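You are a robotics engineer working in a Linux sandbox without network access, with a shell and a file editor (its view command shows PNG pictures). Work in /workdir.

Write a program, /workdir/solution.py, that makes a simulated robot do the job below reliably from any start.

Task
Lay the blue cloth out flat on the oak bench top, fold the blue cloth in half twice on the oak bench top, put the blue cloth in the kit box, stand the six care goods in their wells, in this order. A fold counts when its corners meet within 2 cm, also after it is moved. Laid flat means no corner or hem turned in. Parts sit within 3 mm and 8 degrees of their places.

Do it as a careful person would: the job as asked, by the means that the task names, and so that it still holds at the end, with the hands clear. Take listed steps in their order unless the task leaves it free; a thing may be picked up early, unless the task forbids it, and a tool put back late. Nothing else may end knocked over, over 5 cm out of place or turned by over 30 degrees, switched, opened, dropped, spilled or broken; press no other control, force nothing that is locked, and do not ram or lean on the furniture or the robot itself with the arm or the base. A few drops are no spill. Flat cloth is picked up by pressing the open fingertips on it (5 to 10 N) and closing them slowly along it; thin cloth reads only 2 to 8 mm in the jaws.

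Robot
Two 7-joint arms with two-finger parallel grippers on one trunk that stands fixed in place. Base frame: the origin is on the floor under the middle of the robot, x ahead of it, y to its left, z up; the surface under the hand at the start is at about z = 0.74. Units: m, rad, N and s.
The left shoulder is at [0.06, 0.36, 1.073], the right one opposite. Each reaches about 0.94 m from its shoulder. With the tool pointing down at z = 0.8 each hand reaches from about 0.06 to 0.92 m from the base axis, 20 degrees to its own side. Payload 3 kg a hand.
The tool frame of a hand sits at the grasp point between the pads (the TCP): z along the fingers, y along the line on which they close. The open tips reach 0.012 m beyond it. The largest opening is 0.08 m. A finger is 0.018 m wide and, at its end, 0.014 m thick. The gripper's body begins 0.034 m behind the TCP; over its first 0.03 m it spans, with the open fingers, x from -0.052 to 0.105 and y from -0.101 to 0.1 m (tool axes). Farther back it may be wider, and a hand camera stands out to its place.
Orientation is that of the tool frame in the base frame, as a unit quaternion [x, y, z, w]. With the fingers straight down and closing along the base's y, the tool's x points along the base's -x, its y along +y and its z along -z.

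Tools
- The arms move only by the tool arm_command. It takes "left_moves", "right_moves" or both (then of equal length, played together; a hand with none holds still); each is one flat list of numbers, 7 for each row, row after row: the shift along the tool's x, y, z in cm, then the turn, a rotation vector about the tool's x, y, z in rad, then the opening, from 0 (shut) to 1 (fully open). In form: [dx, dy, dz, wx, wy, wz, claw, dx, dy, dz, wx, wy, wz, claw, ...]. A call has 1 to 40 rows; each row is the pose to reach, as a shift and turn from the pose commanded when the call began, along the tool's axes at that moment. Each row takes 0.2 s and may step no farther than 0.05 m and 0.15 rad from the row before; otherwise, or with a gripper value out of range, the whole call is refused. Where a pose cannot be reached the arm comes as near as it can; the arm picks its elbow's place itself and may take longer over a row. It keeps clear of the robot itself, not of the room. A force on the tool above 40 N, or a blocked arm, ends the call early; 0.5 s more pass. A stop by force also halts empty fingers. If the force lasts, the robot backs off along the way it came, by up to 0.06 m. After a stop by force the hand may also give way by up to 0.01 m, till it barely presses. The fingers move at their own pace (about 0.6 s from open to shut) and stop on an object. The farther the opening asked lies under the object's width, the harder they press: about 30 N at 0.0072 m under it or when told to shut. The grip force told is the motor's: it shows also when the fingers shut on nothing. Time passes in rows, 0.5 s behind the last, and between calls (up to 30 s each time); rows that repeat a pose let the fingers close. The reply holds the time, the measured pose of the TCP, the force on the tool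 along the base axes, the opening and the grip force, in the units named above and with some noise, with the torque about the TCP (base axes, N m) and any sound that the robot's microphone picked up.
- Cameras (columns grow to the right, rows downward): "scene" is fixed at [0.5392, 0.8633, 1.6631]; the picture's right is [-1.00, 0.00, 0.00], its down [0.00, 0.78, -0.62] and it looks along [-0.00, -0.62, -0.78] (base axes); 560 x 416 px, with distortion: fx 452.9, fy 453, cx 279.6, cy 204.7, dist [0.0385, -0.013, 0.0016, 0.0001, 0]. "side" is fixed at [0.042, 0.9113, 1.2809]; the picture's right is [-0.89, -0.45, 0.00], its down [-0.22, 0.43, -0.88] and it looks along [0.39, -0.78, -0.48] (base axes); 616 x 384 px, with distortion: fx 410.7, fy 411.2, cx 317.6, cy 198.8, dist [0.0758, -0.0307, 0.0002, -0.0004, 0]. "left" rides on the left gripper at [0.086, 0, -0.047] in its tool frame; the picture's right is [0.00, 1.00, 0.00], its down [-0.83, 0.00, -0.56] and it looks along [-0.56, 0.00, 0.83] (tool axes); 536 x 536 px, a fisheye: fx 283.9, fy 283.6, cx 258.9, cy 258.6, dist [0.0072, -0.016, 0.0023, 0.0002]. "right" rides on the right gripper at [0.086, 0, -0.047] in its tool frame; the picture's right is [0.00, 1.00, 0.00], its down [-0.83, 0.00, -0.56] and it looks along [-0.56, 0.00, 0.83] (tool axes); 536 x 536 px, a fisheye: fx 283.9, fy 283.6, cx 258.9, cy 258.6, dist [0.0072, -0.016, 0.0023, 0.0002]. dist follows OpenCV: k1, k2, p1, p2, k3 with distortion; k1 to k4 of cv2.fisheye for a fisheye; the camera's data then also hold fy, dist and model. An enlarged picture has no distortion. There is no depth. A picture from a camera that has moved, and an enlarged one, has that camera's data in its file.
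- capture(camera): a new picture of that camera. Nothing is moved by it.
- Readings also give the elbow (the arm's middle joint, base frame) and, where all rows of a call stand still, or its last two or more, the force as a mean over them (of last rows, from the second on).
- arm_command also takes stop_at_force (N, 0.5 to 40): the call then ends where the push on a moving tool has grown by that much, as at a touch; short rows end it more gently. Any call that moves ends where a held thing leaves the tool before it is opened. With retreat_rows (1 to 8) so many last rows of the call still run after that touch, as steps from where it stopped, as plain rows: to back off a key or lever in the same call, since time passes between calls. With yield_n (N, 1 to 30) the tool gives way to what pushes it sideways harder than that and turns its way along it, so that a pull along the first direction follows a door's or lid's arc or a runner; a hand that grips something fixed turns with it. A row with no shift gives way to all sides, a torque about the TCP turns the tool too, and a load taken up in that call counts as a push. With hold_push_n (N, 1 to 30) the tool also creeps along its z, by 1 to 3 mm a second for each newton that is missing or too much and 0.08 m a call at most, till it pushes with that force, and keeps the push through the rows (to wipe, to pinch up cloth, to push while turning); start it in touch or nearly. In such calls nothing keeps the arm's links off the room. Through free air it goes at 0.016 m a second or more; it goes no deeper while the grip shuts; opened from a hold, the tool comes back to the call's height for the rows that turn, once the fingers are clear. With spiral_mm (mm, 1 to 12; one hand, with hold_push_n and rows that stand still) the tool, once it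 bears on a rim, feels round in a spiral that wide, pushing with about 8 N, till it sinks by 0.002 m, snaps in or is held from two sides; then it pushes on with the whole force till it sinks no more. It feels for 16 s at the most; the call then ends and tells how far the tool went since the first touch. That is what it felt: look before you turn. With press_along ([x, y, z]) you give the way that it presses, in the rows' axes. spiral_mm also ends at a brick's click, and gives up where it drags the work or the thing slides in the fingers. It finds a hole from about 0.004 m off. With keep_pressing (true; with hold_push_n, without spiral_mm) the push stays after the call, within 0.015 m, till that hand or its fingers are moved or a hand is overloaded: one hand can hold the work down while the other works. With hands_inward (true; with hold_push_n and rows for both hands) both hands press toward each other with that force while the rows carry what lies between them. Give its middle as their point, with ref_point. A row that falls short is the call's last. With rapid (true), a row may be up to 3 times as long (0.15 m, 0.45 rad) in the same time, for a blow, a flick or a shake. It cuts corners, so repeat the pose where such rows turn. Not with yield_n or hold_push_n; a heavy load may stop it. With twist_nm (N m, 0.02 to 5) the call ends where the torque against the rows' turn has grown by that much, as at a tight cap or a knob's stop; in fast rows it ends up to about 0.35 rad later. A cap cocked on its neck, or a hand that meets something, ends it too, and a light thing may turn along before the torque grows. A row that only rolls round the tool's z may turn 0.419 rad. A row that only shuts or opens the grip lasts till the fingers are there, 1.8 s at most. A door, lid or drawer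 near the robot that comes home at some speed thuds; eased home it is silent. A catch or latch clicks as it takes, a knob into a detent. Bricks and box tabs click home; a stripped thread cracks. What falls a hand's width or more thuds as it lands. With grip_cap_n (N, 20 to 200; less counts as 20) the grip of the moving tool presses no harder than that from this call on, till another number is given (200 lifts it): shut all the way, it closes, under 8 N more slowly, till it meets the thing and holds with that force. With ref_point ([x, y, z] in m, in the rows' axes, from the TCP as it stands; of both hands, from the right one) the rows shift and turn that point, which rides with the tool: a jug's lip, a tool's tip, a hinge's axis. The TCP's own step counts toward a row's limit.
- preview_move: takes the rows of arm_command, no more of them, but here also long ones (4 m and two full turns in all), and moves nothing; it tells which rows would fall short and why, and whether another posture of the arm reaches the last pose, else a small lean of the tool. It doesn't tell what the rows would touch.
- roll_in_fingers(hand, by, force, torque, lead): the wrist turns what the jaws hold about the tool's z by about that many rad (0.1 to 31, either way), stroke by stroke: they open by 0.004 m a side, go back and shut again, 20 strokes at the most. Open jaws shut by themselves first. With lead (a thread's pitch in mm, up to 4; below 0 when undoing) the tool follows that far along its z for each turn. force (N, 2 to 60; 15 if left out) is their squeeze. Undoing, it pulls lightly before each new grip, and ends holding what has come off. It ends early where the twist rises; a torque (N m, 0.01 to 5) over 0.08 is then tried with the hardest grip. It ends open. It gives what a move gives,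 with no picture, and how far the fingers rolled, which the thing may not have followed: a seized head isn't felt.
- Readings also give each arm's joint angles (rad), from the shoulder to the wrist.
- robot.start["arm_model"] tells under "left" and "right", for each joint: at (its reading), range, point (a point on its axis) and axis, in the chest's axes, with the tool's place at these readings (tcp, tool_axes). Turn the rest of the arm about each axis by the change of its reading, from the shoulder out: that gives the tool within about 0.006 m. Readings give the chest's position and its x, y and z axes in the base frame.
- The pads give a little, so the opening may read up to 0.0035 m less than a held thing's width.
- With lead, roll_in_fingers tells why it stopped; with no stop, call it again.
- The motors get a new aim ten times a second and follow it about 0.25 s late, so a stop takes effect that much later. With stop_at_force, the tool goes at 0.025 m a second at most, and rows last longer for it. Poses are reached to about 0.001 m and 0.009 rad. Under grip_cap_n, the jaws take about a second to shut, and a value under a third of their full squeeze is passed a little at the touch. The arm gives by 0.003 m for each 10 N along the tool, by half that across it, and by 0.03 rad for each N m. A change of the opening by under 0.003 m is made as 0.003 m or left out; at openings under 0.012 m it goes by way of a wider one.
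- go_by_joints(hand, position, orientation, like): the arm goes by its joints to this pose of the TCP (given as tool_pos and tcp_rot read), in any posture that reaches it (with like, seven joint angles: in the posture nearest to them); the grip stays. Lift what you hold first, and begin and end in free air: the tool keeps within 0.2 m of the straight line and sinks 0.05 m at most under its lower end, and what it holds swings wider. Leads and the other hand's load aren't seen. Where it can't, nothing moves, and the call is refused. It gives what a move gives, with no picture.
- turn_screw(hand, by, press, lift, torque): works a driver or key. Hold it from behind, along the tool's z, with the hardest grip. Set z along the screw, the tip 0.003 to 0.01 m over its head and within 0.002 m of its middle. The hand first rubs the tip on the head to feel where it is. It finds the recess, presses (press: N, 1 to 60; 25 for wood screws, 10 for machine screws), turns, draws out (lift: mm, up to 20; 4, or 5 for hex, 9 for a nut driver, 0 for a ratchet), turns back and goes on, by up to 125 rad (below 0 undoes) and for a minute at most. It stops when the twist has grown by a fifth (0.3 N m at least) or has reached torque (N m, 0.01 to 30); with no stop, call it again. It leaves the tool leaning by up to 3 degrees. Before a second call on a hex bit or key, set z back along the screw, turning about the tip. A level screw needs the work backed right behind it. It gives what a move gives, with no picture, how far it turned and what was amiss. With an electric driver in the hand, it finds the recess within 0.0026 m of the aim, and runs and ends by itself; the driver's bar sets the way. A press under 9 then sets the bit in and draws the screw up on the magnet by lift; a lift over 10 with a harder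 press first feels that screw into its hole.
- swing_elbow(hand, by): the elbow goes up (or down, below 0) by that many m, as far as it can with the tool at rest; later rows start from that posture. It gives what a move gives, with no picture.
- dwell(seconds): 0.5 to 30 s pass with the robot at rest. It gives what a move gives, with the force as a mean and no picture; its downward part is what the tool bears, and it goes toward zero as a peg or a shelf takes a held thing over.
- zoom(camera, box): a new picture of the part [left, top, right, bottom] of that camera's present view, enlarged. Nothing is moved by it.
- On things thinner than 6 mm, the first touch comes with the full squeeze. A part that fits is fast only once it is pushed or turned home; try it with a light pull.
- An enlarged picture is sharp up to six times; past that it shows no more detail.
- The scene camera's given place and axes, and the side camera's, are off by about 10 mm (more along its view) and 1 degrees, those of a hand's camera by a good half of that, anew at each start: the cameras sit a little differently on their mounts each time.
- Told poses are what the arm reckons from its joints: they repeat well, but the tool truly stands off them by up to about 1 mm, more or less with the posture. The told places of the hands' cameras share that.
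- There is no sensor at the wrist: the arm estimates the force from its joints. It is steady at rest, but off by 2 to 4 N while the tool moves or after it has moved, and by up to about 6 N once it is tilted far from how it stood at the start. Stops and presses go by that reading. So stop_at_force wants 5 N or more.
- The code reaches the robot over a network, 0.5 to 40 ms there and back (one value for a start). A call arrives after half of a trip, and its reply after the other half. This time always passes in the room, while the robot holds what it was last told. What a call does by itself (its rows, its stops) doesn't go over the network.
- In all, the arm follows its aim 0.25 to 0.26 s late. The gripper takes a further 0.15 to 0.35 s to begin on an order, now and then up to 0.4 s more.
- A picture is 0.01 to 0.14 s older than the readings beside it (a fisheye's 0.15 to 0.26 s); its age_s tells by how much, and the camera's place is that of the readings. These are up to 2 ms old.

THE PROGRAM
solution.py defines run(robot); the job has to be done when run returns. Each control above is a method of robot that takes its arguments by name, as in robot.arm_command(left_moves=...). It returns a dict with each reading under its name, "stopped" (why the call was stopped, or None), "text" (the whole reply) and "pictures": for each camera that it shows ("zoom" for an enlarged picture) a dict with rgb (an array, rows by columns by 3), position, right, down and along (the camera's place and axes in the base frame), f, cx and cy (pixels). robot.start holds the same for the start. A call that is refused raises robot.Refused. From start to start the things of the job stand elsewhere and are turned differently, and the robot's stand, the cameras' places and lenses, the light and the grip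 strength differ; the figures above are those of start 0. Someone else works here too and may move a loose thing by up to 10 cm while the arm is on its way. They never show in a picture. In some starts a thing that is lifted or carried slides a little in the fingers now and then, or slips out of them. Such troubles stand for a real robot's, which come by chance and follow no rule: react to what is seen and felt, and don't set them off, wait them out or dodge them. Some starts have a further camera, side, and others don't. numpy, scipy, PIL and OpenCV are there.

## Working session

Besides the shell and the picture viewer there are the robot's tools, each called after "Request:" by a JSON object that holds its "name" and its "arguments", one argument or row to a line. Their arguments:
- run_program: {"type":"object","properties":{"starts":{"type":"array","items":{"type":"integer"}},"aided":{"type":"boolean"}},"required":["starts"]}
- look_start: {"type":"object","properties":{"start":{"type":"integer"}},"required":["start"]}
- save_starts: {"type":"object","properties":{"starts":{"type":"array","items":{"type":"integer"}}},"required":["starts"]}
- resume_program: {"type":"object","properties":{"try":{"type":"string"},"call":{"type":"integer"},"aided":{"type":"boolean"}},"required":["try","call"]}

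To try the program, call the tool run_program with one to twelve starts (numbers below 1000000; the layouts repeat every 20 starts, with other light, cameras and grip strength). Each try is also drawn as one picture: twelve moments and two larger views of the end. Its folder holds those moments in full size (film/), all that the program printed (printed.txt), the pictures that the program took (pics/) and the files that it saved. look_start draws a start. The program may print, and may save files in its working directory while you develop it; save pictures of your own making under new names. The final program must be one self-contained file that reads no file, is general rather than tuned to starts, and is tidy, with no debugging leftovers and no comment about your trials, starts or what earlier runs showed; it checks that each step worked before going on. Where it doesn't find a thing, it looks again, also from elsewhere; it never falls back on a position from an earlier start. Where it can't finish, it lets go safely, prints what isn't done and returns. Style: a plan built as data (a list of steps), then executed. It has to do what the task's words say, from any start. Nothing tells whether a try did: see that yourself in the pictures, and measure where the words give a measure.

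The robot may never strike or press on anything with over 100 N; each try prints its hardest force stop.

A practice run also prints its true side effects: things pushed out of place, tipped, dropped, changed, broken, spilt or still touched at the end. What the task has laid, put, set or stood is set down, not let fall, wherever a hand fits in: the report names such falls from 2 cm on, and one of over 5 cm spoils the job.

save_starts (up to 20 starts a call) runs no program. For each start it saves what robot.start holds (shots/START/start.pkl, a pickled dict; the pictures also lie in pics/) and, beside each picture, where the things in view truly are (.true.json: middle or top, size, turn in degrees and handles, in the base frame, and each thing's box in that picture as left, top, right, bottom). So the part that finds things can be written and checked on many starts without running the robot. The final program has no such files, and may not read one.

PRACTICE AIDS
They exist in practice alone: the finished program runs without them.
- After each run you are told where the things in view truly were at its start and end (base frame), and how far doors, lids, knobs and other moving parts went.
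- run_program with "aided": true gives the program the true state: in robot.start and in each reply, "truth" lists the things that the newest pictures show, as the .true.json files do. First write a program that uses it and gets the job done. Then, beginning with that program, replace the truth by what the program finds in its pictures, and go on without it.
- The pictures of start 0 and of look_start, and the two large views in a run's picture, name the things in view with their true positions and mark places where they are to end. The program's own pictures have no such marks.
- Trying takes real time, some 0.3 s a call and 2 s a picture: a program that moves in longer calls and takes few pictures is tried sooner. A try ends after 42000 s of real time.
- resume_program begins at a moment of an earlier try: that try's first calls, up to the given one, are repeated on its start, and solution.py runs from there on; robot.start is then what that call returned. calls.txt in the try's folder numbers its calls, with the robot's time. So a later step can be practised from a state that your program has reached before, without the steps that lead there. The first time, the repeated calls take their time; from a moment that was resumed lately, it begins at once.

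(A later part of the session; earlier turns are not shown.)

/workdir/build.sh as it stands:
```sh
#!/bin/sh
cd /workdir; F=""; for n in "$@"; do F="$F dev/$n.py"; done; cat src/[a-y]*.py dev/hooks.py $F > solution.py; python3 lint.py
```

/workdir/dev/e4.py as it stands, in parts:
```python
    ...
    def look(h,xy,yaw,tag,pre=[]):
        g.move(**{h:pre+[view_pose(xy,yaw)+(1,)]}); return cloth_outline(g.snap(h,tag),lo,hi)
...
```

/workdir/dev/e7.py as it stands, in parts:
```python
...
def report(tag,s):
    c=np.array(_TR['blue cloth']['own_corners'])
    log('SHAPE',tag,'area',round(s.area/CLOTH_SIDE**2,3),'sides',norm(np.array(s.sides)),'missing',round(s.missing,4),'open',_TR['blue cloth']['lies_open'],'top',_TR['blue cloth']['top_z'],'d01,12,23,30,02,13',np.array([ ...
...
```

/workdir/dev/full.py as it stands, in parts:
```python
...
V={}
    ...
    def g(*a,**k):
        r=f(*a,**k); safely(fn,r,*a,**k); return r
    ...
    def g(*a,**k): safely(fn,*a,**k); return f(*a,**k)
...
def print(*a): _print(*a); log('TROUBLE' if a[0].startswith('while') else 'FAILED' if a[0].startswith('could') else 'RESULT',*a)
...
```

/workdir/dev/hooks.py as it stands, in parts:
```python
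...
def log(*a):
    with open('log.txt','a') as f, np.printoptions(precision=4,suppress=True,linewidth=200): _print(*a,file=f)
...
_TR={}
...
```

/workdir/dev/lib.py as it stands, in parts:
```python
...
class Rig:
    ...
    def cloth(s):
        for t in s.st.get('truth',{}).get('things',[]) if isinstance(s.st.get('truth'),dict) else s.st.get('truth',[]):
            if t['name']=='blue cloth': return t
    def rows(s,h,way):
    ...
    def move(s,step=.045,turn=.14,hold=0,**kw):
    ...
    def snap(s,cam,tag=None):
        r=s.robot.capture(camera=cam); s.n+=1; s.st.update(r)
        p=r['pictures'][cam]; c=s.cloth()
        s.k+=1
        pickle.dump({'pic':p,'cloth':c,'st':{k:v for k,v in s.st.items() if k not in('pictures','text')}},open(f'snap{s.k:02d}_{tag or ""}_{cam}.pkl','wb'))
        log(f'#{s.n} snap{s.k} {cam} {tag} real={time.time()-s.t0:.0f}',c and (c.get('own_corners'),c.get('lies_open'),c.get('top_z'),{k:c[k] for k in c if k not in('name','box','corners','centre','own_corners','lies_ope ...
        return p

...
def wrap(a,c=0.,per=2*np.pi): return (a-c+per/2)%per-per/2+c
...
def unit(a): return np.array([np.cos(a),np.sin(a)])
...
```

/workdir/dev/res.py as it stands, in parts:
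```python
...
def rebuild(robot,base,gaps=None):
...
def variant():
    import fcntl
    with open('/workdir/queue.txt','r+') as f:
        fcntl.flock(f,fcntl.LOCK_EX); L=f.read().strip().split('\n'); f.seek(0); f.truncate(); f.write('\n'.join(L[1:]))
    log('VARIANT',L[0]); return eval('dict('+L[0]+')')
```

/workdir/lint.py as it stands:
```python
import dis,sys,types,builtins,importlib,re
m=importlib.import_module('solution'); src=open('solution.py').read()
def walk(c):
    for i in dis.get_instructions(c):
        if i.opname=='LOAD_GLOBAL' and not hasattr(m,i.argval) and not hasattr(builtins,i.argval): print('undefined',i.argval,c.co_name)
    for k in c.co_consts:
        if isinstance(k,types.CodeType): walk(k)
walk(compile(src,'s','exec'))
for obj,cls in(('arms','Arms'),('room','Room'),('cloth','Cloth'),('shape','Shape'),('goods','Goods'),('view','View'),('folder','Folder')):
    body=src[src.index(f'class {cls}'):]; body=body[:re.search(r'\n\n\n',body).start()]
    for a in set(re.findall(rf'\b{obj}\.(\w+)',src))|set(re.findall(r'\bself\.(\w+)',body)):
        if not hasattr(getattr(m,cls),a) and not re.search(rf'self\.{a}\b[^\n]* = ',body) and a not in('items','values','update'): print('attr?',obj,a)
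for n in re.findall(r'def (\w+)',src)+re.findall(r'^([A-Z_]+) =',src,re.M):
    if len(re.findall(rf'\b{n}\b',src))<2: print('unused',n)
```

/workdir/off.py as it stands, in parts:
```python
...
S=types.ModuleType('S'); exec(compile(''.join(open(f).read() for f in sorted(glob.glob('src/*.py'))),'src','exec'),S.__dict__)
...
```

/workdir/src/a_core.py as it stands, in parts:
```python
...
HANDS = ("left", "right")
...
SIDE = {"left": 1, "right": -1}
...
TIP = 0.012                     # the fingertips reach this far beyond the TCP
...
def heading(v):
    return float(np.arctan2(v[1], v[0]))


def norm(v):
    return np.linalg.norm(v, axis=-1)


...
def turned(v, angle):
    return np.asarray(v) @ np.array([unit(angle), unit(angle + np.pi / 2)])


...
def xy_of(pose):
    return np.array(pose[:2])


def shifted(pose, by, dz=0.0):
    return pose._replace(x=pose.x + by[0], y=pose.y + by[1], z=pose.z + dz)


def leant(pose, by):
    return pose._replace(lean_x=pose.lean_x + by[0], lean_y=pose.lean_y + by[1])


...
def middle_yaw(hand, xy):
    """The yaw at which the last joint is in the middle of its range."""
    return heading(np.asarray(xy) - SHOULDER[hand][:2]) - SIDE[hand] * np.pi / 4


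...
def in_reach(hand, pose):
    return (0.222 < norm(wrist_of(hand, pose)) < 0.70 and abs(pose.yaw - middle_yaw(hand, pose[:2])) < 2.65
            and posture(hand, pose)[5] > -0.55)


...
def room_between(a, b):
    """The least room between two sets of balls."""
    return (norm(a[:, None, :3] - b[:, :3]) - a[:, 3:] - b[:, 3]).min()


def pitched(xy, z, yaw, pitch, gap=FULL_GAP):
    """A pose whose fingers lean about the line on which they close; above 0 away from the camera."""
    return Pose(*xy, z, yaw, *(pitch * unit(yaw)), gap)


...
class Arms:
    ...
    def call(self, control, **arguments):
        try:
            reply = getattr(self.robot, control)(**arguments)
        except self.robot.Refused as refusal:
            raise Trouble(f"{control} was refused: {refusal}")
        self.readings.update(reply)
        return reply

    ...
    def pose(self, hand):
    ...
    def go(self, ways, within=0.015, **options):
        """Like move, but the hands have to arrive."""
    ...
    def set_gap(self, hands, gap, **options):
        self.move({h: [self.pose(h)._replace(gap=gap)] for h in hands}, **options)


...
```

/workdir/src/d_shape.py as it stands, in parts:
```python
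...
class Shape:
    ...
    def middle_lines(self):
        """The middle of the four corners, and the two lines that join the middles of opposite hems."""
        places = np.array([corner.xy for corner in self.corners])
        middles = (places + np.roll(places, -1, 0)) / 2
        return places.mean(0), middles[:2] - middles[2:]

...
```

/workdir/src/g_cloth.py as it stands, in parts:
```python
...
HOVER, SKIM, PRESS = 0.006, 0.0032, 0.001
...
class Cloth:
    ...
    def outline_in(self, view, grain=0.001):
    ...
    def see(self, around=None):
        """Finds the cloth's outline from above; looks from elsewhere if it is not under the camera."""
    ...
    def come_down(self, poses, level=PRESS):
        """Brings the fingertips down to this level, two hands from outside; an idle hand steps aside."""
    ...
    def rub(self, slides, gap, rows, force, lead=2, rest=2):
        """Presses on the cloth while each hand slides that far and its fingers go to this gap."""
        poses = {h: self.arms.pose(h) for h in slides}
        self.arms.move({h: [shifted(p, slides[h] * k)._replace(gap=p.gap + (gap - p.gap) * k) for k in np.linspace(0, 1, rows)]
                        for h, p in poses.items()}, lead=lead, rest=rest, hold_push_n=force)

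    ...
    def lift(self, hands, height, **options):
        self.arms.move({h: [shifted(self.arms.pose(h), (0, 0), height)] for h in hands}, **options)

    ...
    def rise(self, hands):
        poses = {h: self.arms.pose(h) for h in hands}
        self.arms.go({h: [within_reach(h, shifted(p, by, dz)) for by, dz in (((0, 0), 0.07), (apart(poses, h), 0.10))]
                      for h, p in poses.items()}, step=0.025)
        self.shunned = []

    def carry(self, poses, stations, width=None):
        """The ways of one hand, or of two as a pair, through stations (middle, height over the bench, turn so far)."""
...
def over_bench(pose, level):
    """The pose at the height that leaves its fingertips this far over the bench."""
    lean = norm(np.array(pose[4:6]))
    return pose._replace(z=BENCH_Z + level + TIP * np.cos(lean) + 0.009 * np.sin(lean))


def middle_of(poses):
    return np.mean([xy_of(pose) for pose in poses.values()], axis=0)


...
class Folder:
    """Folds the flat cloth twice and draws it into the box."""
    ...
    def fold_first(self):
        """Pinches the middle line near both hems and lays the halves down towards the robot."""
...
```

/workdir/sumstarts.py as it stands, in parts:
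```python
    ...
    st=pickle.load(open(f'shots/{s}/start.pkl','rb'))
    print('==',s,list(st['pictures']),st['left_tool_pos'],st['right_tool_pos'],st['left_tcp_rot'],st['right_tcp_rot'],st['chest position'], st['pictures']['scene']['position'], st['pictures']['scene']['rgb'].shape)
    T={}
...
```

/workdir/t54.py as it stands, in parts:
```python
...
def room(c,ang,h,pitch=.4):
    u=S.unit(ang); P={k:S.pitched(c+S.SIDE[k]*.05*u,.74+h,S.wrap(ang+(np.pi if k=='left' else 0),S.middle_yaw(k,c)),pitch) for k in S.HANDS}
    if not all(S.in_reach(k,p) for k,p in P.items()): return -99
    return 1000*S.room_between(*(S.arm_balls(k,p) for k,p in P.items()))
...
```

```bash
cd /workdir; for d in runs/077_*; do echo "== $d"; grep -E "edges|STEP (fold|put)|SHAPE f[12]" $d/log.txt | cut -c1-200; done; cat src/e_room.py | sed -n 1,191p
```

```text
== runs/077_start120
edges [ 0.3409  1.0383 -0.6371  0.5603] bay [ 0.6038 -0.22  ] work [0.55 0.08]
STEP fold the cloth in half call 155
SHAPE f1 area 0.5 frame [145 291] miss 6 | open 0.5 top 0.755 [  8 282   4 283 287 278] [[66, -128], [69, -121], [-68, 126], [-68, 122]]
STEP fold the cloth in half again call 166
SHAPE f2 area 0.279 frame [155 168] miss 26 | open 0.28 top 0.769 [30 28  6 45 43 26] [[-28, 1], [-3, -14], [14, 8], [16, 4]]
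== runs/077_start122
edges [ 0.2411  0.9396 -0.6901  0.5073] bay [ 0.5031 -0.268 ] work [0.55 0.08]
STEP fold the cloth in half call 138
SHAPE f1 area 0.493 frame [144 287] miss 4 | open 0.5 top 0.752 [288  12 281   3 281 288] [[-68, 125], [67, -130], [66, -122], [-66, 126]]
STEP fold the cloth in half again call 150
== runs/077_start124
edges [ 0.3888  1.0913 -0.6908  0.5106] bay [ 0.6521 -0.2694] work [0.5713 0.08  ]
STEP fold the cloth in half call 140
SHAPE f1 area 0.491 frame [145 288] miss 9 | open 0.5 top 0.754 [ 57 250   9 282 278 255] [[-59, 137], [-86, 86], [68, -111], [77, -111]]
STEP fold the cloth in half again call 153
SHAPE f2 area 0.275 frame [152 168] miss 19 | open 0.28 top 0.768 [60 31  6 27 33 36] [[26, 14], [-22, -23], [-6, 4], [0, 6]]
STEP fold the cloth in half call 297
SHAPE f1 area 0.494 frame [143 289] miss 3 | open 0.5 top 0.755 [  7 285   4 286 284 287] [[-65, 127], [-71, 125], [66, -126], [70, -126]]
STEP fold the cloth in half again call 309
SHAPE f2 area 0.266 frame [150 161] miss 21 | open 0.27 top 0.761 [35  9  2 23 25 11] [[21, -5], [-13, 3], [-4, 1], [-2, 0]]
== runs/077_start126
edges [ 0.2421  0.94   -0.6879  0.5087] bay [ 0.5057 -0.2684] work [0.55 0.08]
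STEP fold the cloth in half call 124
SHAPE f1 area 0.499 frame [144 293] miss 7 | open 0.51 top 0.755 [  7 277   7 288 282 283] [[-71, 125], [-64, 123], [68, -121], [68, -127]]
STEP fold the cloth in half again call 136
SHAPE f2 area 0.26 frame [149 152] miss 11 | open 0.26 top 0.765 [10 20 18  6 25  7] [[-3, 9], [-5, 0], [10, -13], [0, 3]]
STEP fold the cloth in half call 233
SHAPE f1 area 0.484 frame [143 291] miss 7 | open 0.49 top 0.765 [  5 286   6 281 286 282] [[-66, 126], [-70, 124], [67, -128], [68, -122]]
STEP fold the cloth in half again call 245
SHAPE f2 area 0.27 frame [148 176] miss 35 | open 0.27 top 0.772 [ 4 59 18 51 60 50] [[25, 13], [25, 11], [-32, -7], [-17, -17]]
== runs/077_start127
edges [ 0.2392  0.9385 -0.6865  0.5109] bay [ 0.5028 -0.2685] work [0.55 0.08]
== runs/077_start129
edges [ 0.2887  0.9894 -0.692   0.5059] bay [ 0.5549 -0.2677] work [0.55 0.08]
STEP fold the cloth in half call 118
SHAPE f1 area 0.492 frame [147 292] miss 14 | open 0.48 top 0.763 [266  21 288  11 282 272] [[64, -120], [-56, 118], [-67, 130], [59, -129]]
STEP fold the cloth in half again call 129
SHAPE f2 area 0.249 frame [146 158] miss 19 | open 0.24 top 0.777 [37 20 10 49 45 23] [[25, -20], [-2, 0], [-8, 12], [-16, 7]]
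STEP fold the cloth in half call 229
SHAPE f1 area 0.51 frame [146 292] miss 5 | open 0.5 top 0.754 [285   5 285   7 285 285] [[68, -126], [-71, 123], [-66, 126], [70, -124]]
STEP fold the cloth in half again call 241
SHAPE f2 area 0.253 frame [146 147] miss 11 | open 0.25 top 0.775 [ 7  5 17 11 12 14] [[-5, 0], [-1, 3], [4, 6], [1, -10]]
== runs/077_start130
edges [ 0.3896  1.0899 -0.7407  0.4601] bay [ 0.6541 -0.3181] work [0.5721 0.08  ]
STEP fold the cloth in half call 105
SHAPE f1 area 0.489 frame [145 294] miss 13 | open 0.5 top 0.763 [ 22 277  12 280 267 290] [[67, -116], [57, -132], [-60, 119], [-65, 130]]
STEP fold the cloth in half again call 117
SHAPE f2 area 0.262 frame [148 152] miss 14 | open 0.27 top 0.759 [ 7  7 15 15 10 16] [[5, 2], [1, -5], [0, -6], [-7, 9]]
STEP fold the cloth in half call 307
SHAPE f1 area 0.499 frame [145 290] miss 5 | open 0.5 top 0.754 [284   6 285   7 287 283] [[72, -124], [-67, 124], [-73, 124], [69, -124]]
STEP fold the cloth in half again call 320
SHAPE f2 area 0.256 frame [147 152] miss 17 | open 0.26 top 0.759 [20 14 25  9 34 10] [[13, -6], [-4, 0], [-17, 6], [6, -2]]
== runs/077_start132
edges [ 0.4398  1.1446 -0.5931  0.6115] bay [ 0.7054 -0.1682] work [0.6223 0.1203]
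STEP fold the cloth in half call 104
SHAPE f1 area 0.504 frame [147 293] miss 7 | open 0.5 top 0.757 [288   4 286   2 284 290] [[-70, 124], [70, -128], [70, -124], [-70, 126]]
STEP fold the cloth in half again call 115
SHAPE f2 area 0.27 frame [154 160] miss 22 | open 0.27 top 0.78 [28 22 27  3 26 26] [[6, 12], [-15, -8], [6, -15], [3, 12]]
== runs/077_start134
edges [ 0.3401  1.0387 -0.6847  0.5112] bay [ 0.6025 -0.2668] work [0.55 0.08]
STEP fold the cloth in half call 174
SHAPE f1 area 0.493 frame [145 288] miss 11 | open 0.5 top 0.758 [ 11 283  12 264 276 271] [[-59, 120], [-64, 125], [63, -128], [61, -116]]
STEP fold the cloth in half again call 185
SHAPE f2 area 0.262 frame [149 154] miss 17 | open 0.27 top 0.771 [30 15 10 23 29 21] [[15, -7], [-9, 10], [-5, 3], [0, -6]]
== runs/077_start135
edges [ 0.4412  1.1391 -0.6377  0.5586] bay [ 0.7044 -0.2181] work [0.6237 0.08  ]
STEP fold the cloth in half call 105
SHAPE f1 area 0.498 frame [143 295] miss 16 | open 0.51 top 0.756 [ 41 255  10 283 292 246] [[-80, 131], [-72, 92], [76, -116], [75, -106]]
STEP fold the cloth in half call 208
SHAPE f1 area 0.495 frame [142 298] miss 11 | open 0.5 top 0.757 [ 31 266  16 278 293 252] [[-75, 129], [-69, 102], [74, -123], [69, -109]]
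== runs/077_start136
edges [ 0.2895  0.9893 -0.7909  0.4096] bay [ 0.5526 -0.3694] work [0.55 0.08]
STEP fold the cloth in half call 67
SHAPE f1 area 0.501 frame [146 294] miss 14 | open 0.51 top 0.756 [286   4 281  16 288 279] [[-78, 124], [68, -124], [72, -124], [-62, 124]]
STEP fold the cloth in half again call 78
SHAPE f2 area 0.261 frame [150 159] miss 20 | open 0.27 top 0.778 [43 86 48 24 67 62] [[-5, 21], [-45, 4], [32, -35], [17, 11]]
== runs/077_start138
edges [ 0.339   1.0371 -0.5875  0.6103] bay [ 0.6013 -0.1679] work [0.55   0.1206]
STEP fold the cloth in half call 133
SHAPE f1 area 0.499 frame [143 294] miss 6 | open 0.51 top 0.753 [  4 285   7 282 288 279] [[-69, 126], [-70, 122], [69, -127], [69, -120]]
STEP fold the cloth in half again call 145
SHAPE f2 area 0.265 frame [153 163] miss 22 | open 0.27 top 0.767 [ 3 33 29 10 33  7] [[10, 1], [9, -2], [-23, 7], [3, -6]]
STEP fold the cloth in half call 269
SHAPE f1 area 0.497 frame [142 293] miss 11 | open 0.5 top 0.757 [283  10 286   6 292 278] [[70, -127], [-64, 123], [-73, 127], [66, -123]]
STEP fold the cloth in half again call 280
SHAPE f2 area 0.244 frame [144 153] miss 16 | open 0.25 top 0.77 [ 5 18 10 27 23 23] [[13, -5], [9, -2], [-7, 7], [-14, -1]]

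# ---------------------------------------------------------------- what is where

BAY_FROM_WELLS = 0.145          # from the middle of the wells to the middle of the cloth's compartment
BAY_SIDE = 0.182
BOX_TOP_Z = 0.766


class Room:
    """The bench, the box, the goods and the bystanders, as last seen."""

    def __init__(self, arms):
        self.arms = arms
        self.edges = None           # near x, far x, right y, left y
        self.wells = {}             # good -> place of its well
        self.bay = None             # middle of the cloth's compartment
        self.goods = {}             # good -> place
        self.seated = set()
        self.bystanders = np.zeros((0, 4))
        self.work = None            # middle of the square on which the cloth is worked

    def survey(self):
        """Looks over the bench with both hands, and calibrates their cameras on its edges."""
        arms = self.arms
        views = {h: [arms.look(h)] for h in HANDS}
        for x, y, yaw, height in ((0.54, 0.30, 0.0, 0.42), (0.62, 0.24, np.pi / 2, 0.29), (0.53, 0.26, np.pi, 0.39)):
            arms.travel({h: view_pose(h, (x, y * SIDE[h]), -SIDE[h] * yaw, height) for h in HANDS}, rest=1)
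            for h in HANDS:
                views[h].append(arms.look(h))
        arms.mount, self.edges = calibrate(views)
        arms.walls = (self.edges[1] + 0.005, self.edges[2] - 0.005)
        views = views["left"] + views["right"]
        self.measure_box(self.find_box(views[4:]))
        self.look_for_goods(views)
        self.bystanders = self.find_bystanders(views)
        left_of_box = self.bay[1] + BAY_SIDE / 2 + 0.055 + CLOTH_SIDE / 2
        self.work = np.array([max(self.edges[0] + 0.04 + CLOTH_SIDE / 2, 0.55), max(left_of_box, 0.08)])

    def look_down(self, xy, yaw, height, lean=0.3):
        """A picture of the right hand's camera from over this place."""
        self.arms.reach(view_pose("right", xy, yaw, height, lean), within=0.06, rest=1)
        return self.arms.look("right")

    def find_box(self, views):
        """Roughly where the wells are, in these views or else in closer ones."""
        closer = (self.look_down((self.edges[0] + x, y), 0.0, 0.27) for y in (-0.4, -0.2, 0.0) for x in (0.2, 0.35))
        for view in chain(views, closer):
            wells = find_wells(view, self.edges[[0, 2]], self.edges[[1, 3]], 0.001)
            if len(wells) >= 4:
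                return np.median(wells[:, :2], axis=0)
        raise Trouble("the wells are not in view")

    def measure_box(self, around):
        """Looks at the wells from several sides, which also refines the right camera's mount."""
        arms, views, sightings = self.arms, [], []
        arms.park_left()
        for yaw, back in ((np.pi, 0.0), (np.pi / 2, 0.0), (0.0, 0.0), (0.0, 0.07), (np.pi / 4, 0.02), (2.3, 0.04)):
            arms.reach(pitched(around - back * unit(yaw), 0.91, yaw, 0), within=0.06, rest=1)
            view = arms.look("right")
            wells = find_wells(view, around - 0.22, around + 0.22)
            if len(wells) == len(GOODS):
                around = wells[:, :2].mean(0)
                views.append(view)
                sightings.append(wells)
            if len(views) == 4:
                break
        if len(views) < 3:
            raise Trouble("the six wells were not seen from several sides")
        arms.mount["right"], places = refine_mount(views, sightings, arms.mount["right"])
        self.wells = dict(zip(sorted(GOODS, key=lambda good: good.width), places))
        across = np.linalg.svd(places - places.mean(0))[2][1]
        bays = places.mean(0) + BAY_FROM_WELLS * np.array([across, -across])
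        colours = sum(warmth(view.sample(view.colour, at_height(bays[None], BENCH_Z))[0]) for view in views)
        self.bay = bays[np.argmin(colours)]

    def find_bystanders(self, views, grain=0.005):
        """Posts round whatever hides the oak from every view, besides the cloth, the box and the goods."""
        low, high = self.edges[[0, 2]] + 0.02, self.edges[[1, 3]] - 0.02
        plans = np.array([view.plan(low, high, BENCH_Z, grain) for view in views])
        oak = (warmth(plans) > 0.12) & (warmth(plans) < 0.42)
        blue = (warmth(plans) < -0.12) & (plans[..., 1] > plans[..., 0])
        disc = cv2.getStructuringElement(cv2.MORPH_ELLIPSE, (9, 9))
        cloth = cv2.dilate((~oak.any(0) & (blue.sum(0) > 1)).astype(np.uint8), disc)
        hidden = cv2.morphologyEx((~oak.any(0) & (cloth == 0)).astype(np.uint8), cv2.MORPH_OPEN, disc)
        known = np.array([self.bay, self.wells_middle(), *self.goods.values()])
        rims = [rim[::2] for rim, _ in outlines(hidden, low, grain) if norm(rim.mean(0) - known).min() > 0.08]
        return np.array([[*xy, 0.006, BENCH_Z + 0.10] for rim in rims for xy in rim]).reshape(-1, 4)

    def wells_middle(self):
        return np.mean(list(self.wells.values()), axis=0)

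    def box_heading(self):
        return heading(self.wells_middle() - self.bay)

    def follow_box(self, view, least=1):
        """Moves the box, as remembered, onto the empty wells in this view. Returns how far, or None if too few show."""
        seen = find_wells(view, self.wells_middle() - 0.2, self.wells_middle() + 0.2)
        empty = [good for good in GOODS if good not in self.seated]
        known = np.array([self.wells[good] for good in empty]).reshape(-1, 2)
        alike = np.abs(seen[:, 2:] - [good.width + WELL_PLAY for good in empty]) < 0.003
        options = []
        for (i, k), turn in product(np.argwhere(alike), np.arange(-0.6, 0.61, 0.02)):
            moved = turned(known - known[k], turn) + seen[i, :2]
            near = alike * np.maximum(0.005 - norm(seen[:, None, :2] - moved), 0)
            change = 0.01 * norm(moved - known).mean() + 0.005 * abs(turn)
            options.append((near.sum() - change, turn, np.argwhere(near > 0).tolist()))
        _, turn, pairs = max(options, default=(0, 0, []))
        if len(pairs) < least:
            return None
        now, before = (places[index, :2] for places, index in zip((seen, known), np.transpose(pairs)))

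        def follow(xy):
            return turned(xy - before.mean(0), turn) + now.mean(0)

        self.bay = follow(self.bay)
        self.wells = {good: follow(xy) for good, xy in self.wells.items()}
        self.wells.update({empty[k]: seen[i, :2] for i, k in pairs})
        self.goods.update({good: self.wells[good] for good in self.seated})
        return norm(now - before).max()

    def look_at_box(self):
        """Finds the box again while its wells are empty."""
        for yaw, height in ((np.pi / 2, 0.26), (0.0, 0.36), (np.pi, 0.36)):
            if self.follow_box(self.look_down(self.wells_middle(), yaw, height), least=4) is not None:
                return
        raise Trouble("the box is not to be seen")

    def look_for_goods(self, views, goods=GOODS):
        """Updates the places of the goods that these views show; returns those that they don't."""
        found = {good: find_good(views, good, self.edges) for good in goods}
        self.goods.update({good: xy for good, xy in found.items() if xy is not None})
        return [good for good, xy in found.items() if xy is None]

    def overview(self, good):
        """Looks for the loose goods from high up, and from elsewhere too, until this one has been seen."""
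        near, (_, y) = self.edges[0], self.wells_middle()
        last = self.goods.get(good, self.bay)
        self.arms.park_left()
        for xy, yaw, height in (((max(near + 0.22, 0.5), y + 0.05), 0.0, 0.37), ((near + 0.25, y + 0.3), 0.0, 0.37),
                                (last - [0.08, 0], 0.0, 0.26), ((near + 0.15, y + 0.1), np.pi / 2, 0.37),
                                (last + [0, 0.08], np.pi / 2, 0.26), ((near + 0.3, y - 0.05), np.pi, 0.37)):
            view = self.look_down(xy, yaw, height, 0.4)
            if good not in self.look_for_goods([view], [g for g in GOODS if g not in self.seated]):
                return
        raise Trouble(f"the {good.name} is not to be seen")

    def beyond_box(self, xy):
        """How far outside the box's rim that is; below 0 inside."""
        along, across = turned(xy - self.bay, -self.box_heading())
        return max(abs(across), -along, along - 0.11) - 0.097

    def by_box(self, xy):
        """Whether a fallen good there may rest on the box, or lean on it."""
        return self.beyond_box(xy) < 0.03

    def floors_at(self, xy):
        """The heights on which a good may stand about there."""
        in_bay = (xy - self.bay) @ unit(self.box_heading()) < BAY_SIDE / 2
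        inside = [BENCH_Z + 0.005, BENCH_Z + 0.012] if in_bay else [WELL_FLOOR_Z, INSERT_Z]
        return [BENCH_Z] * int(self.beyond_box(xy) > -0.008) + inside * int(self.beyond_box(xy) < 0.003)

    def floor_under(self, good, point):
        """The height down to which the fingers may go at this point on the axis of a fallen good."""
        posts = self.posts(but=good)
        tops = posts[(norm(posts[:, :2] - point[:2]) < 0.015) & (posts[:, 3] < point[2] + 0.004), 3]
        seen = point[2] - good.width / 2 + 0.002
        raised = self.by_box(point[:2]) and seen > tops.max(initial=BENCH_Z) + 0.005
        return seen if raised else tops.max(initial=BENCH_Z)

    def posts(self, but=None):
        """Everything that stands on the bench, as upright posts."""
        rows = [[*xy, good.width / 2, BENCH_Z + good.height + 0.004 * (good in self.seated)]
                for good, xy in self.goods.items() if good != but]
        for u, v in product(np.arange(-0.09, 0.201, 0.01), np.arange(-0.09, 0.091, 0.01)):
            rim = max(-u, abs(v), u - 0.11) > 0.085
            if rim or u > 0.085:
                rows.append([*(self.bay + turned((u, v), self.box_heading())), 0.006, BOX_TOP_Z if rim else INSERT_Z])
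        return np.concatenate([rows, self.bystanders])

    def clearance(self, pose, but=None):
        posts = self.posts(but)
        return clearance(pose, posts[norm(posts[:, :2] - xy_of(pose)) < 0.16], self.arms.walls)

    def goods_clearance(self, pose):
        posts = self.posts()
        return clearance(pose, posts[posts[:, 3] > BOX_TOP_Z], self.arms.walls)

    def in_cloths_way(self, xy):
        """Whether a good there would stand on the work square, or between it and the box."""
        return xy[1] > self.work[1] - 0.26 or (abs(xy[0] - self.bay[0]) < 0.12 and xy[1] > self.bay[1] - 0.09)
```

```bash
cd /workdir; cat off.py | head -30; grep -n "" runs/077_start136/log.txt | sed -n '/STEP lay/,/SHAPE f2/p' | cut -c1-260 | tail -42; cat t57.py | head -40
```

```text
import pickle,glob,sys,numpy as np,cv2,types
from PIL import Image
np.set_printoptions(precision=2,suppress=True,linewidth=200)
S=types.ModuleType('S'); exec(compile(''.join(open(f).read() for f in sorted(glob.glob('src/*.py'))),'src','exec'),S.__dict__)
def load(f): return pickle.load(open(f,'rb'))
def snaps(run,pat): return [load(f) for f in sorted(glob.glob(f'{run}/snap*{pat}*.pkl'))]
def runs(n): return sorted(glob.glob(f'runs/{n:03d}_start*'),key=lambda r:int(r.split('start')[1]))
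def true(sid): 
    return {t['name']:t for t in __import__('json').load(open(glob.glob(f'shots/{sid%20}/pics/*scene.true.json')[0]))['things']}
def grid(ims,cols,out='v/s.png'):
    h=max(i.shape[0] for i in ims);w=max(i.shape[1] for i in ims); W=np.zeros((-(-len(ims)//cols)*h,cols*w,3),np.uint8)
    for k,i in enumerate(ims):
        i=np.clip(i,0,255).astype(np.uint8)
        if i.ndim==2: i=np.dstack([i]*3)
        W[k//cols*h:k//cols*h+i.shape[0],k%cols*w:k%cols*w+i.shape[1]]=i
    Image.fromarray(W).save(out)
350:#269  n=6  real=4706 clk=665.3 L=[0.6892, 0.2072, 0.7535, -2.3208, -0.0002, -0.0045] F=[-1.1, 1.1, 1.7] o=0.0 g=20.5 e=0.3419 q3=0.257 R=[0.4334, -0.0652, 0.7535, 0.819, -0.0018, -0.0008] F=[-0.8, 2.3, -1.6] o=0.0 g=20.9 e=-0.2199 q3=-0.026
351:#270  n=5  real=4715 clk=666.9 L=[0.7023, 0.2213, 0.8527, -2.3208, -0.0021, -0.0053] F=[0.3, 0.9, -1.2] o=0.0 g=20.5 e=0.3541 q3=0.319 R=[0.4204, -0.0805, 0.854, 0.819, -0.0008, 0.0018] F=[0.4, 1.6, 0.5] o=0.0 g=20.4 e=-0.2788 q3=-0.051
352:#271  n=11  real=4724 clk=669.8 L=[0.5803, 0.5201, 0.9606, -1.5708, 0.0057, 0.0] F=[0.1, -1.0, -0.4] o=0.0799 g=0.0 e=0.401 q3=0.14 R=[0.509, 0.1132, 1.0401, 1.5722, -0.0025, -0.4505] F=[-0.7, -2.0, 1.4] o=0.0797 g=0.0 e=-0.1712 q3=0.073
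353:#272 snap38 right see_lay-cloth-flat ([[0.702, 0.217, 0.743], [0.42, 0.212, 0.747], [0.424, -0.071, 0.741], [0.688, -0.022, 0.741]], 0.92, 0.759)
354:SHAPE 22 area 0.905 frame [283 283] miss 27 [281 276 252 278] [373 396] tips [2, 8, 3, 2] | open 0.92 top 0.759 [282 283 268 239 400 355] [[143, 133], [-138, 128], [-134, -155], [129, -106]]
355:SMOOTH [2, 3] D=379 [array([ 0.4597,  0.1767,  0.758 , -0.7182]), array([ 0.6622, -0.0002,  0.758 ,  2.4234])]
356:#273  n=15  real=4740 clk=674.6 L=[0.4584, 0.1761, 0.7703, -0.7175, -0.0012, 0.0026] F=[0.3, -0.4, 0.2] o=0.0 g=18.4 e=0.3241 q3=0.271 R=[0.6624, 0.0006, 0.7704, 2.4196, 0.0014, 0.0037] F=[0.2, 0.3, 0.7] o=0.0 g=20.5 e=-0.2331 q3=0.171
357:#274  n=5  real=4753 clk=676.2 L=[0.4605, 0.1772, 0.7552, -0.7175, -0.0012, 0.0026] F=[-1.3, -0.2, -1.7] o=0.0 g=18.2 e=0.3202 q3=0.227 R=[0.6623, -0.0008, 0.7549, 2.4241, 0.0037, -0.0014] F=[0.0, -0.3, 0.1] o=0.0 g=20.1 e=-0.2311 q3=0.166
358:#275  n=6  real=4771 clk=677.9 L=[0.4295, 0.2038, 0.7551, -0.715, 0.0007, 0.0019] F=[-0.4, -1.2, -0.6] o=0.0 g=18.7 e=0.324 q3=0.175 R=[0.6923, -0.0272, 0.7545, 2.4266, -0.0065, -0.0061] F=[-2.9, 0.4, -0.1] o=0.0 g=20.5 e=-0.2421 q3=0.168
359:#276  n=3  real=4783 clk=679.0 L=[0.4291, 0.2039, 0.7535, -0.715, 0.0007, 0.0019] F=[-1.2, -1.0, 2.5] o=0.0 g=18.8 e=0.3241 q3=0.169 R=[0.6928, -0.027, 0.7542, 2.4241, -0.0059, -0.0042] F=[-3.2, -0.4, 2.7] o=0.0 g=20.5 e=-0.2419 q3=0.168
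360:#277  n=10 {'hold_push_n': 6} real=4815 clk=681.6 L=[0.4219, 0.2096, 0.7535, -0.7175, 0.0016, -0.007] F=[2.4, -0.8, 6.2] o=0.0 g=18.1 e=0.3261 q3=0.159 R=[0.7011, -0.0326, 0.7539, 2.4241, -0.0033, -0.003] F=[-2.3, 1.8, 6.4] o=0.0 g=20.5 e=-0.244 q3=0.168
361:#278  n=6  real=4838 clk=683.3 L=[0.42, 0.2115, 0.7544, -0.715, -0.0033, -0.003] F=[-0.4, 0.6, -2.1] o=0.0 g=18.0 e=0.3268 q3=0.168 R=[0.7009, -0.0343, 0.754, 2.4241, -0.0007, -0.0019] F=[-1.6, 0.7, 1.1] o=0.0 g=20.1 e=-0.245 q3=0.168
362:#279  n=5  real=4849 clk=684.8 L=[0.4044, 0.2243, 0.8537, -0.715, -0.0047, -0.0068] F=[0.7, -1.3, -1.2] o=0.0 g=18.9 e=0.3262 q3=0.593 R=[0.7165, -0.0482, 0.8527, 2.4241, -0.0026, -0.0012] F=[0.2, 1.2, -1.6] o=0.0 g=20.8 e=-0.2622 q3=0.199
363:#280  n=11  real=4860 clk=688.3 L=[0.5816, 0.5181, 0.9629, -1.5765, 0.0071, 0.0042] F=[-0.8, 0.9, 0.4] o=0.0799 g=0.1 e=0.3999 q3=0.12 R=[0.5089, 0.1136, 1.0406, 1.5722, -0.0025, -0.4478] F=[-0.3, -1.7, -2.2] o=0.0799 g=0.1 e=-0.1719 q3=0.096
364:#281 snap39 right see_lay-cloth-flat ([[0.706, 0.2, 0.744], [0.43, 0.205, 0.747], [0.44, -0.07, 0.741], [0.702, -0.035, 0.741]], 0.86, 0.759)
365:SHAPE 23 area 0.853 frame [275 277] miss 19 tips [0, 7, 3, 1] | open 0.86 top 0.759 [276 275 264 235 379 362] [[137, 125], [-139, 130], [-129, -145], [133, -110]]
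366:LAY False 0 [array([ 0.6844,  0.1801,  0.758 , -2.3529]), array([ 0.6966, -0.0316,  0.758 ,  2.3287])]
367:#282  n=13  real=4883 clk=694.7 L=[0.6833, 0.1809, 0.7695, -2.3468, -0.0045, 0.0003] F=[-0.8, -0.4, -1.3] o=0.0439 g=0.2 e=0.338 q3=0.304 R=[0.697, -0.032, 0.7704, 2.3271, 0.0026, 0.001] F=[-1.1, -1.7, 1.0] o=0.0439 g=0.1 e=-0.2451 q3=0.161
368:#283  n=5  real=4895 clk=696.2 L=[0.6853, 0.1796, 0.7534, -2.3557, -0.0045, 0.0003] F=[-0.9, -0.8, -0.1] o=0.0439 g=0.1 e=0.3362 q3=0.295 R=[0.6969, -0.032, 0.7536, 2.3271, -0.0034, -0.0029] F=[-0.5, 0.7, 0.4] o=0.0439 g=0.0 e=-0.2429 q3=0.157
369:#284  n=17 {'hold_push_n': 7} real=4972 clk=700.8 L=[0.687, 0.1644, 0.7532, -2.3575, 0.0052, -0.0022] F=[0.5, 0.9, 6.5] o=0.0022 g=26.0 e=0.3301 q3=0.295 R=[0.6977, -0.0182, 0.7534, 2.3289, 0.0026, 0.001] F=[-1.2, -1.7, 8.6] o=0.0019 g=25.9 e=-0.2369 q3=0.
370:#285  n=1  real=4991 clk=701.7 L=[0.6855, 0.1636, 0.7788, -2.3575, 0.0015, -0.0037] F=[0.5, 0.2, -0.7] o=0.0022 g=25.8 e=0.3328 q3=0.316 R=[0.6956, -0.0175, 0.778, 2.3271, -0.0008, -0.0018] F=[0.1, 1.0, -0.5] o=0.0019 g=26.5 e=-0.24 q3=0.169
371:hold {'left': 0.0022, 'right': 0.0019}
372:#286  n=14  real=5066 clk=705.1 L=[0.3337, 0.1904, 1.05, -2.4114, -0.0007, 0.0019] F=[-0.4, -0.1, -0.3] o=0.0022 g=25.8 e=0.341 q3=0.44 R=[0.3328, 0.0085, 1.0502, 2.2751, 0.0011, -0.0071] F=[0.1, -1.3, -1.4] o=0.0019 g=25.9 e=-0.3339 q3=0.435
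373:#287  n=17 {'stop_at_force': 6} real=5090 clk=706.3 L=[0.3334, 0.1966, 1.0513, -2.4114, 0.0007, -0.0019] F=[-0.3, -3.4, -0.8] o=0.0022 g=26.2 e=0.342 q3=0.422 R=[0.3328, 0.0028, 1.0509, 2.2769, 0.0018, -0.0008] F=[-1.1, 3.2, -1.8] o=0.0019 g=25.8 e=-0.3372
374:#288  n=14  real=5157 clk=709.7 L=[0.6618, 0.1756, 0.757, -2.414, 0.0007, -0.0019] F=[0.1, -2.7, 0.8] o=0.0022 g=26.0 e=0.34 q3=0.318 R=[0.6617, -0.0167, 0.7575, 2.268, 0.0018, -0.0008] F=[-0.1, 2.4, -0.5] o=0.0019 g=25.8 e=-0.244 q3=0.204
375:#289  n=3  real=5182 clk=710.8 L=[0.6618, 0.176, 0.7536, -2.4114, 0.0, 0.0] F=[-1.4, -1.0, -0.3] o=0.0022 g=26.0 e=0.34 q3=0.314 R=[0.6621, -0.0162, 0.7542, 2.268, 0.0018, -0.0008] F=[-1.3, -0.1, 4.9] o=0.0019 g=26.3 e=-0.2439 q3=0.202
376:#290  n=10 {'hold_push_n': 6} real=5231 clk=713.3 L=[0.6777, 0.1932, 0.7536, -2.4114, 0.003, 0.0033] F=[-0.1, -2.1, 1.7] o=0.0434 g=0.1 e=0.3462 q3=0.311 R=[0.6774, -0.0301, 0.7537, 2.2662, -0.0008, -0.0018] F=[-2.0, 0.3, 3.9] o=0.0437 g=0.1 e=-0.2499 q3=0
377:#291  n=6  real=5256 clk=715.1 L=[0.6769, 0.1932, 0.7546, -2.4114, 0.0004, 0.0045] F=[0.0, -0.4, -2.3] o=0.0434 g=0.0 e=0.346 q3=0.312 R=[0.677, -0.0306, 0.754, 2.268, -0.0008, -0.0018] F=[-0.9, 0.0, 0.1] o=0.0437 g=0.0 e=-0.25 q3=0.202
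378:#292  n=5  real=5273 clk=717.4 L=[0.6765, 0.231, 0.8541, -2.4114, 0.0004, 0.0045] F=[1.8, -0.8, -0.4] o=0.0434 g=0.1 e=0.368 q3=0.393 R=[0.6773, -0.0697, 0.8533, 2.268, 0.0018, -0.0008] F=[-1.3, 0.1, 2.2] o=0.0437 g=0.1 e=-0.2809 q3=0.246
379:#293  n=11  real=5283 clk=720.9 L=[0.5797, 0.5197, 0.9603, -1.5736, 0.0014, 0.0014] F=[-0.9, 0.4, -0.3] o=0.0794 g=0.1 e=0.404 q3=0.215 R=[0.509, 0.114, 1.0429, 1.5693, -0.0046, -0.4491] F=[-1.1, -0.5, 0.5] o=0.0797 g=0.1 e=-0.1761 q3=0.183
380:#294 snap40 right see_lay-cloth-flat ([[0.699, 0.208, 0.745], [0.484, 0.184, 0.741], [0.422, -0.067, 0.743], [0.668, -0.047, 0.744]], 0.83, 0.765)
381:SHAPE 24 area 0.822 frame [273 279] miss 37 tips [32, 6, 3, 10] | open 0.83 top 0.765 [216 258 246 256 390 295] [[131, 138], [-84, 114], [-146, -136], [100, -116]]
382:LATE
383:#295  n=15  real=5298 clk=725.2 L=[0.5609, 0.3807, 1.0206, 0.004, -0.002, 0.004] F=[-0.5, 1.4, -1.1] o=0.0794 g=0.0 e=0.355 q3=0.3 R=[0.5609, -0.3795, 1.0186, -0.0, -0.004, 0.002] F=[-1.7, 0.8, -1.5] o=0.0797 g=0.1 e=-0.3679 q3=-0.246
384:#296 snap41 scene see_lay-cloth-flat ([[0.699, 0.208, 0.745], [0.484, 0.184, 0.741], [0.422, -0.067, 0.743], [0.668, -0.047, 0.744]], 0.83, 0.765)
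385:END pink polish jar [0.39, -0.493, 0.761] 0 [-101.   -4.]
386:END green silk reel [0.382, -0.63, 0.763] 0 [-173.  -90.]
387:END purple pearl vial [0.423, -0.76, 0.765] 0 [ -68. -219.]
388:END yellow wax stick [0.33, -0.369, 0.768] 0 [-225.  119.]
389:END red dusting brush [0.488, -0.602, 0.768] 0 [-125.  -62.]
390:END teal wash bottle [0.397, -0.269, 0.775] 0 [-216.  219.]
391:SHAPE end | open 0.83 top 0.765 [216 258 246 256 390 295] [[131, 138], [-84, 114], [-146, -136], [100, -116]]
from mock import *
import time
for sid in range(20):
    R,a,room=world(sid); C=S.Cloth(a,room); F=S.Folder(C); w=room.work; t=time.time(); L=[]
    C.see=lambda around=None:(setattr(C,'shape',rect(around,.144,.286 if len(L)==1 else .144,S.heading(L[-1].way))),C.shape)[1]
    def hl(lay,poses,width=None):
        L.append(lay); ways=C.carry(poses,S.stations_of(lay,poses)[::2]); rb=lambda P:int(1000*S.room_between(*map(S.arm_balls,S.HANDS,P)))
        print('   ',np.round(lay.end,2),round(S.wrap(S.heading(lay.way),-2),2),lay.sweep,'strain',round(F.strain(lay,poses),2),'pinch room',rb(poses.values()),[rb(p) for p in zip(*ways.values())],end='')
    F.hang_and_lay=hl; C.pinch=lambda *a,**k:None; C.rise=lambda *a:None; a.go=lambda *a,**k:None; a.set_gap=lambda *a:None
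    C.gather=lambda P:setattr(a,'pose',lambda h:P[h])
    print(sid,np.round(room.bay,2),np.round(w,2),end='')
    C.shape=rect(w,.283,.283,.05); F.fold_first(); F.fold_second(); print(' t',round(time.time()-t,1))
```

```bash
cd /workdir; cat > dev/x.py <<'EOF'
def corners(): return np.array(_TR['blue cloth']['own_corners'])
def I(v): return np.int32(np.round(np.array(v)*1000)).tolist()
def run(robot):
    V.update(variant()); g=V.get; a,room,C=rebuild(robot,g('base','077_start136')); F=Folder(C); room.look_at_box=lambda:None
    TAG[0]='see'; cam=[h for h in HANDS if h in robot.start['pictures']][0]; s=C.shape=C.outline_in(a.look(cam)); report('pre',s)
    if g('first'):
        with suppress(Trouble): F.fold_first()
        log('CALL',_N[0]); s=C.shape
    centre,lines=s.middle_lines(); long=max(lines,key=norm); way=long/norm(long)*np.sign(long[1]); u=turned(way,-np.pi/2); ridge=heading(u)
    far=centre+way*norm(long)/2
    c0=corners(); o=np.argsort(c0[:,:2]@way); (Lm,Um),(Ls,Us)=[sorted(x,key=lambda i:c0[i,2]) for x in(o[:2],o[2:])]; o=[Ls,Us,Um,Lm]
    def tell(tag,cam='right'):
        TAG[0]=tag; a.call('capture',camera=cam); c=corners()[o]
        log('RES',tag.ljust(9),'along',I((c[:,:2]-far)@way),'lat',I((c[:,:2]-far)@u),'z',I(c[:,2]-.74),'top',_TR['blue cloth']['top_z'],'gap',int(1000*norm(c[:,None,:2]-c[:,:2]).max()),[a.gap(h) for h in HANDS],'hands',I([(xy_of(a.pose(h))-far)@way for h in HANDS]),I([a.pose(h).z-.752 for h in HANDS]))
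    tell('oblong',cam)
    gap,out,half=g('gap',.044),g('out',.004),g('half',.05); depth=gap-out
    hem=lambda k:((s.points[np.abs((s.points-centre)@u-k)<.008]-centre)@way).min()
    flat={h:over_bench(pitched(centre+half*SIDE[h]*u+way*(hem(half*SIDE[h])-out+gap/2),0,wrap(yaw,middle_yaw(h,centre)),g('pitch',.4),gap),HOVER) for h,yaw in zip(HANDS,(ridge+np.pi,ridge))}
    poses={h:leant(p,g('roll',.06)*way) for h,p in flat.items()}
    C.come_down(poses,g('level',.003))
    C.rub(dict.fromkeys(HANDS,way*gap/2*g('drift',1)),0.,g('rows',8),g('force',7),lead=g('lead',2),rest=6); tell('shut')
    if g('stop')=='shut': C.lift(HANDS,.03); tell('lift'); return
    held={h:shifted(p,way*(depth+out-gap/2)) for h,p in flat.items()}; p0=middle_of(held); p1=far-way*(depth-g('over',0)); L=norm(p1-p0)/2
    at=lambda k,z:(p0+(p1-p0)*k,TIP+z,0)
    a.go(C.carry(held,[at(.1,.03)]),step=.02); tell('lift')
    if g('stop')=='lift': return
    a.go(C.carry(held,[at(.5,g('apex',.8)*L),at(.9,.035),at(1,g('endh',.012))]),step=.02); tell('laid')
    for op,*x in g('steps',[('open',.03),('skim',.007,.06)]):
        if op=='open': a.set_gap(HANDS,x[0])
        if op=='fwd': a.move({h:[shifted(a.pose(h),way*x[0],x[1])] for h in HANDS},step=.008)
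        if op=='skim': a.move({h:[over_bench(a.pose(h),x[0]),over_bench(shifted(a.pose(h),way*x[1]),x[0])] for h in HANDS},step=.008)
        tell(op+str(x[0]))
    C.rise(HANDS); TAG[0]='see'; s=C.see(far-way*.07); tell('end')
EOF
./build.sh res full x; python3 - <<'EOF'
import sys; sys.path.insert(0,'/workdir')
from off import *
for near,by in ((.19,-.37),(.29,-.37),(.44,-.17),(.24,-.17),(.44,-.37)):
    end=np.array([max(near+.085,.43),max(by+.25,.02)]); u=S.unit(.5); way=S.unit(.5+np.pi/2); c=end+.07*u
    for k in(-.125,0,.11,.16):
        P={h:S.over_bench(S.pitched(c+k*way+.05*S.SIDE[h]*u,0,S.wrap(y,S.middle_yaw(h,c)),.4),.006+(.09 if k==0 else 0)) for h,y in zip(S.HANDS,(.5+np.pi,.5))}
        print(near,by,k,[S.in_reach(h,P[h]) for h in P],round(S.room_between(*map(S.arm_balls,S.HANDS,P.values())),3),[np.round(P[h][:4],2) for h in P])
EOF
```

```text
attr? room min
attr? goods get
unused start_id
unused thing
0.19 -0.37 -0.125 [np.True_, np.True_] 0.037 [array([ 0.6 , -0.03,  0.76, -2.64]), array([ 0.51, -0.08,  0.76,  0.5 ])]
0.19 -0.37 0 [np.True_, np.True_] 0.037 [array([ 0.54,  0.08,  0.85, -2.64]), array([0.45, 0.03, 0.85, 0.5 ])]
0.19 -0.37 0.11 [np.True_, np.True_] 0.037 [array([ 0.48,  0.17,  0.76, -2.64]), array([0.39, 0.13, 0.76, 0.5 ])]
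0.19 -0.37 0.16 [np.True_, np.True_] 0.037 [array([ 0.46,  0.22,  0.76, -2.64]), array([0.37, 0.17, 0.76, 0.5 ])]
0.29 -0.37 -0.125 [np.True_, np.True_] 0.037 [array([ 0.6 , -0.03,  0.76, -2.64]), array([ 0.51, -0.08,  0.76,  0.5 ])]
0.29 -0.37 0 [np.True_, np.True_] 0.037 [array([ 0.54,  0.08,  0.85, -2.64]), array([0.45, 0.03, 0.85, 0.5 ])]
0.29 -0.37 0.11 [np.True_, np.True_] 0.037 [array([ 0.48,  0.17,  0.76, -2.64]), array([0.39, 0.13, 0.76, 0.5 ])]
0.29 -0.37 0.16 [np.True_, np.True_] 0.037 [array([ 0.46,  0.22,  0.76, -2.64]), array([0.37, 0.17, 0.76, 0.5 ])]
0.44 -0.17 -0.125 [np.True_, np.True_] 0.037 [array([ 0.69,  0.03,  0.76, -2.64]), array([ 0.6 , -0.02,  0.76,  0.5 ])]
0.44 -0.17 0 [np.True_, np.True_] 0.037 [array([ 0.63,  0.14,  0.85, -2.64]), array([0.54, 0.09, 0.85, 0.5 ])]
0.44 -0.17 0.11 [np.True_, np.True_] 0.037 [array([ 0.58,  0.23,  0.76, -2.64]), array([0.49, 0.19, 0.76, 0.5 ])]
0.44 -0.17 0.16 [np.True_, np.True_] 0.037 [array([ 0.55,  0.28,  0.76, -2.64]), array([0.47, 0.23, 0.76, 0.5 ])]
0.24 -0.17 -0.125 [np.True_, np.True_] 0.037 [array([ 0.6 ,  0.03,  0.76, -2.64]), array([ 0.51, -0.02,  0.76,  0.5 ])]
0.24 -0.17 0 [np.True_, np.True_] 0.037 [array([ 0.54,  0.14,  0.85, -2.64]), array([0.45, 0.09, 0.85, 0.5 ])]
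0.24 -0.17 0.11 [np.True_, np.True_] 0.037 [array([ 0.48,  0.23,  0.76, -2.64]), array([0.39, 0.19, 0.76, 0.5 ])]
0.24 -0.17 0.16 [np.True_, np.True_] 0.037 [array([ 0.46,  0.28,  0.76, -2.64]), array([0.37, 0.23, 0.76, 0.5 ])]
0.44 -0.37 -0.125 [np.False_, np.True_] 0.037 [array([ 0.69, -0.03,  0.76, -2.64]), array([ 0.6 , -0.08,  0.76,  0.5 ])]
0.44 -0.37 0 [np.True_, np.True_] 0.037 [array([ 0.63,  0.08,  0.85, -2.64]), array([0.54, 0.03, 0.85, 0.5 ])]
0.44 -0.37 0.11 [np.True_, np.True_] 0.037 [array([ 0.58,  0.17,  0.76, -2.64]), array([0.49, 0.13, 0.76, 0.5 ])]
0.44 -0.37 0.16 [np.True_, np.True_] 0.037 [array([ 0.55,  0.22,  0.76, -2.64]), array([0.47, 0.17, 0.76, 0.5 ])]
```

```bash
cd /workdir; sed -n 64,70p runs/077_start136/calls.txt | cut -c1-150; echo "first=1" > queue.txt
```

```text
64 134.4 s arm_command
65 135.9 s arm_command
66 138.8 s arm_command
67 138.8 s capture
68 142.6 s arm_command
69 144.1 s arm_command
70 150.0 s arm_command
```

Request:
{"name": "resume_program", "arguments": {
  "try": "077_start136",
  "call": 67,
  "aided": true
}}

```text
start 136: the program ran to its end; ended at 197 s after 30 calls; force stops 0; side effects: none; picture: runs/078_start136/film.png
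truly, at the start (base frame, m): blue cloth middle [0.58, 0.122, 0.759], its own corners [[0.49, 0.161, 0.746], [0.555, 0.113, 0.741], [0.558, 0.06, 0.741], [0.643, 0.226, 0.742]], 28% lying open; oak bench top top [0.64, -0.19, 0.74], turned -90.0 degrees; kit box top [0.55, -0.368, 0.744], turned -90.0 degrees; teal wash bottle middle [0.397, -0.269, 0.775], turned -92.0 degrees; yellow wax stick middle [0.33, -0.369, 0.768], turned 71.0 degrees; pink polish jar middle [0.39, -0.493, 0.761], turned 126.0 degrees; red dusting brush middle [0.488, -0.602, 0.768], turned -29.0 degrees; green silk reel middle [0.382, -0.63, 0.763], turned -2.0 degrees; purple pearl vial middle [0.423, -0.76, 0.765], turned -21.0 degrees; navy kit box middle [0.55, -0.42, 0.753], turned -90.0 degrees
truly, at the end (base frame, m): blue cloth middle [0.411, 0.141, 0.745], its own corners [[0.456, 0.226, 0.741], [0.463, 0.201, 0.748], [0.458, 0.215, 0.756], [0.475, 0.216, 0.742]], 26% lying open; oak bench top top [0.64, -0.19, 0.74], turned -90.0 degrees; kit box top [0.55, -0.368, 0.744], turned -90.0 degrees; teal wash bottle middle [0.397, -0.269, 0.775], turned -92.0 degrees; yellow wax stick middle [0.33, -0.369, 0.768], turned 71.0 degrees; pink polish jar middle [0.39, -0.493, 0.761], turned 126.0 degrees; red dusting brush middle [0.488, -0.602, 0.768], turned -29.0 degrees; green silk reel middle [0.382, -0.63, 0.763], turned -2.0 degrees; purple pearl vial middle [0.423, -0.76, 0.765], turned -21.0 degrees; orange seed bead jar middle [0.92, 0.31, 0.782], turned -99.0 degrees
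```

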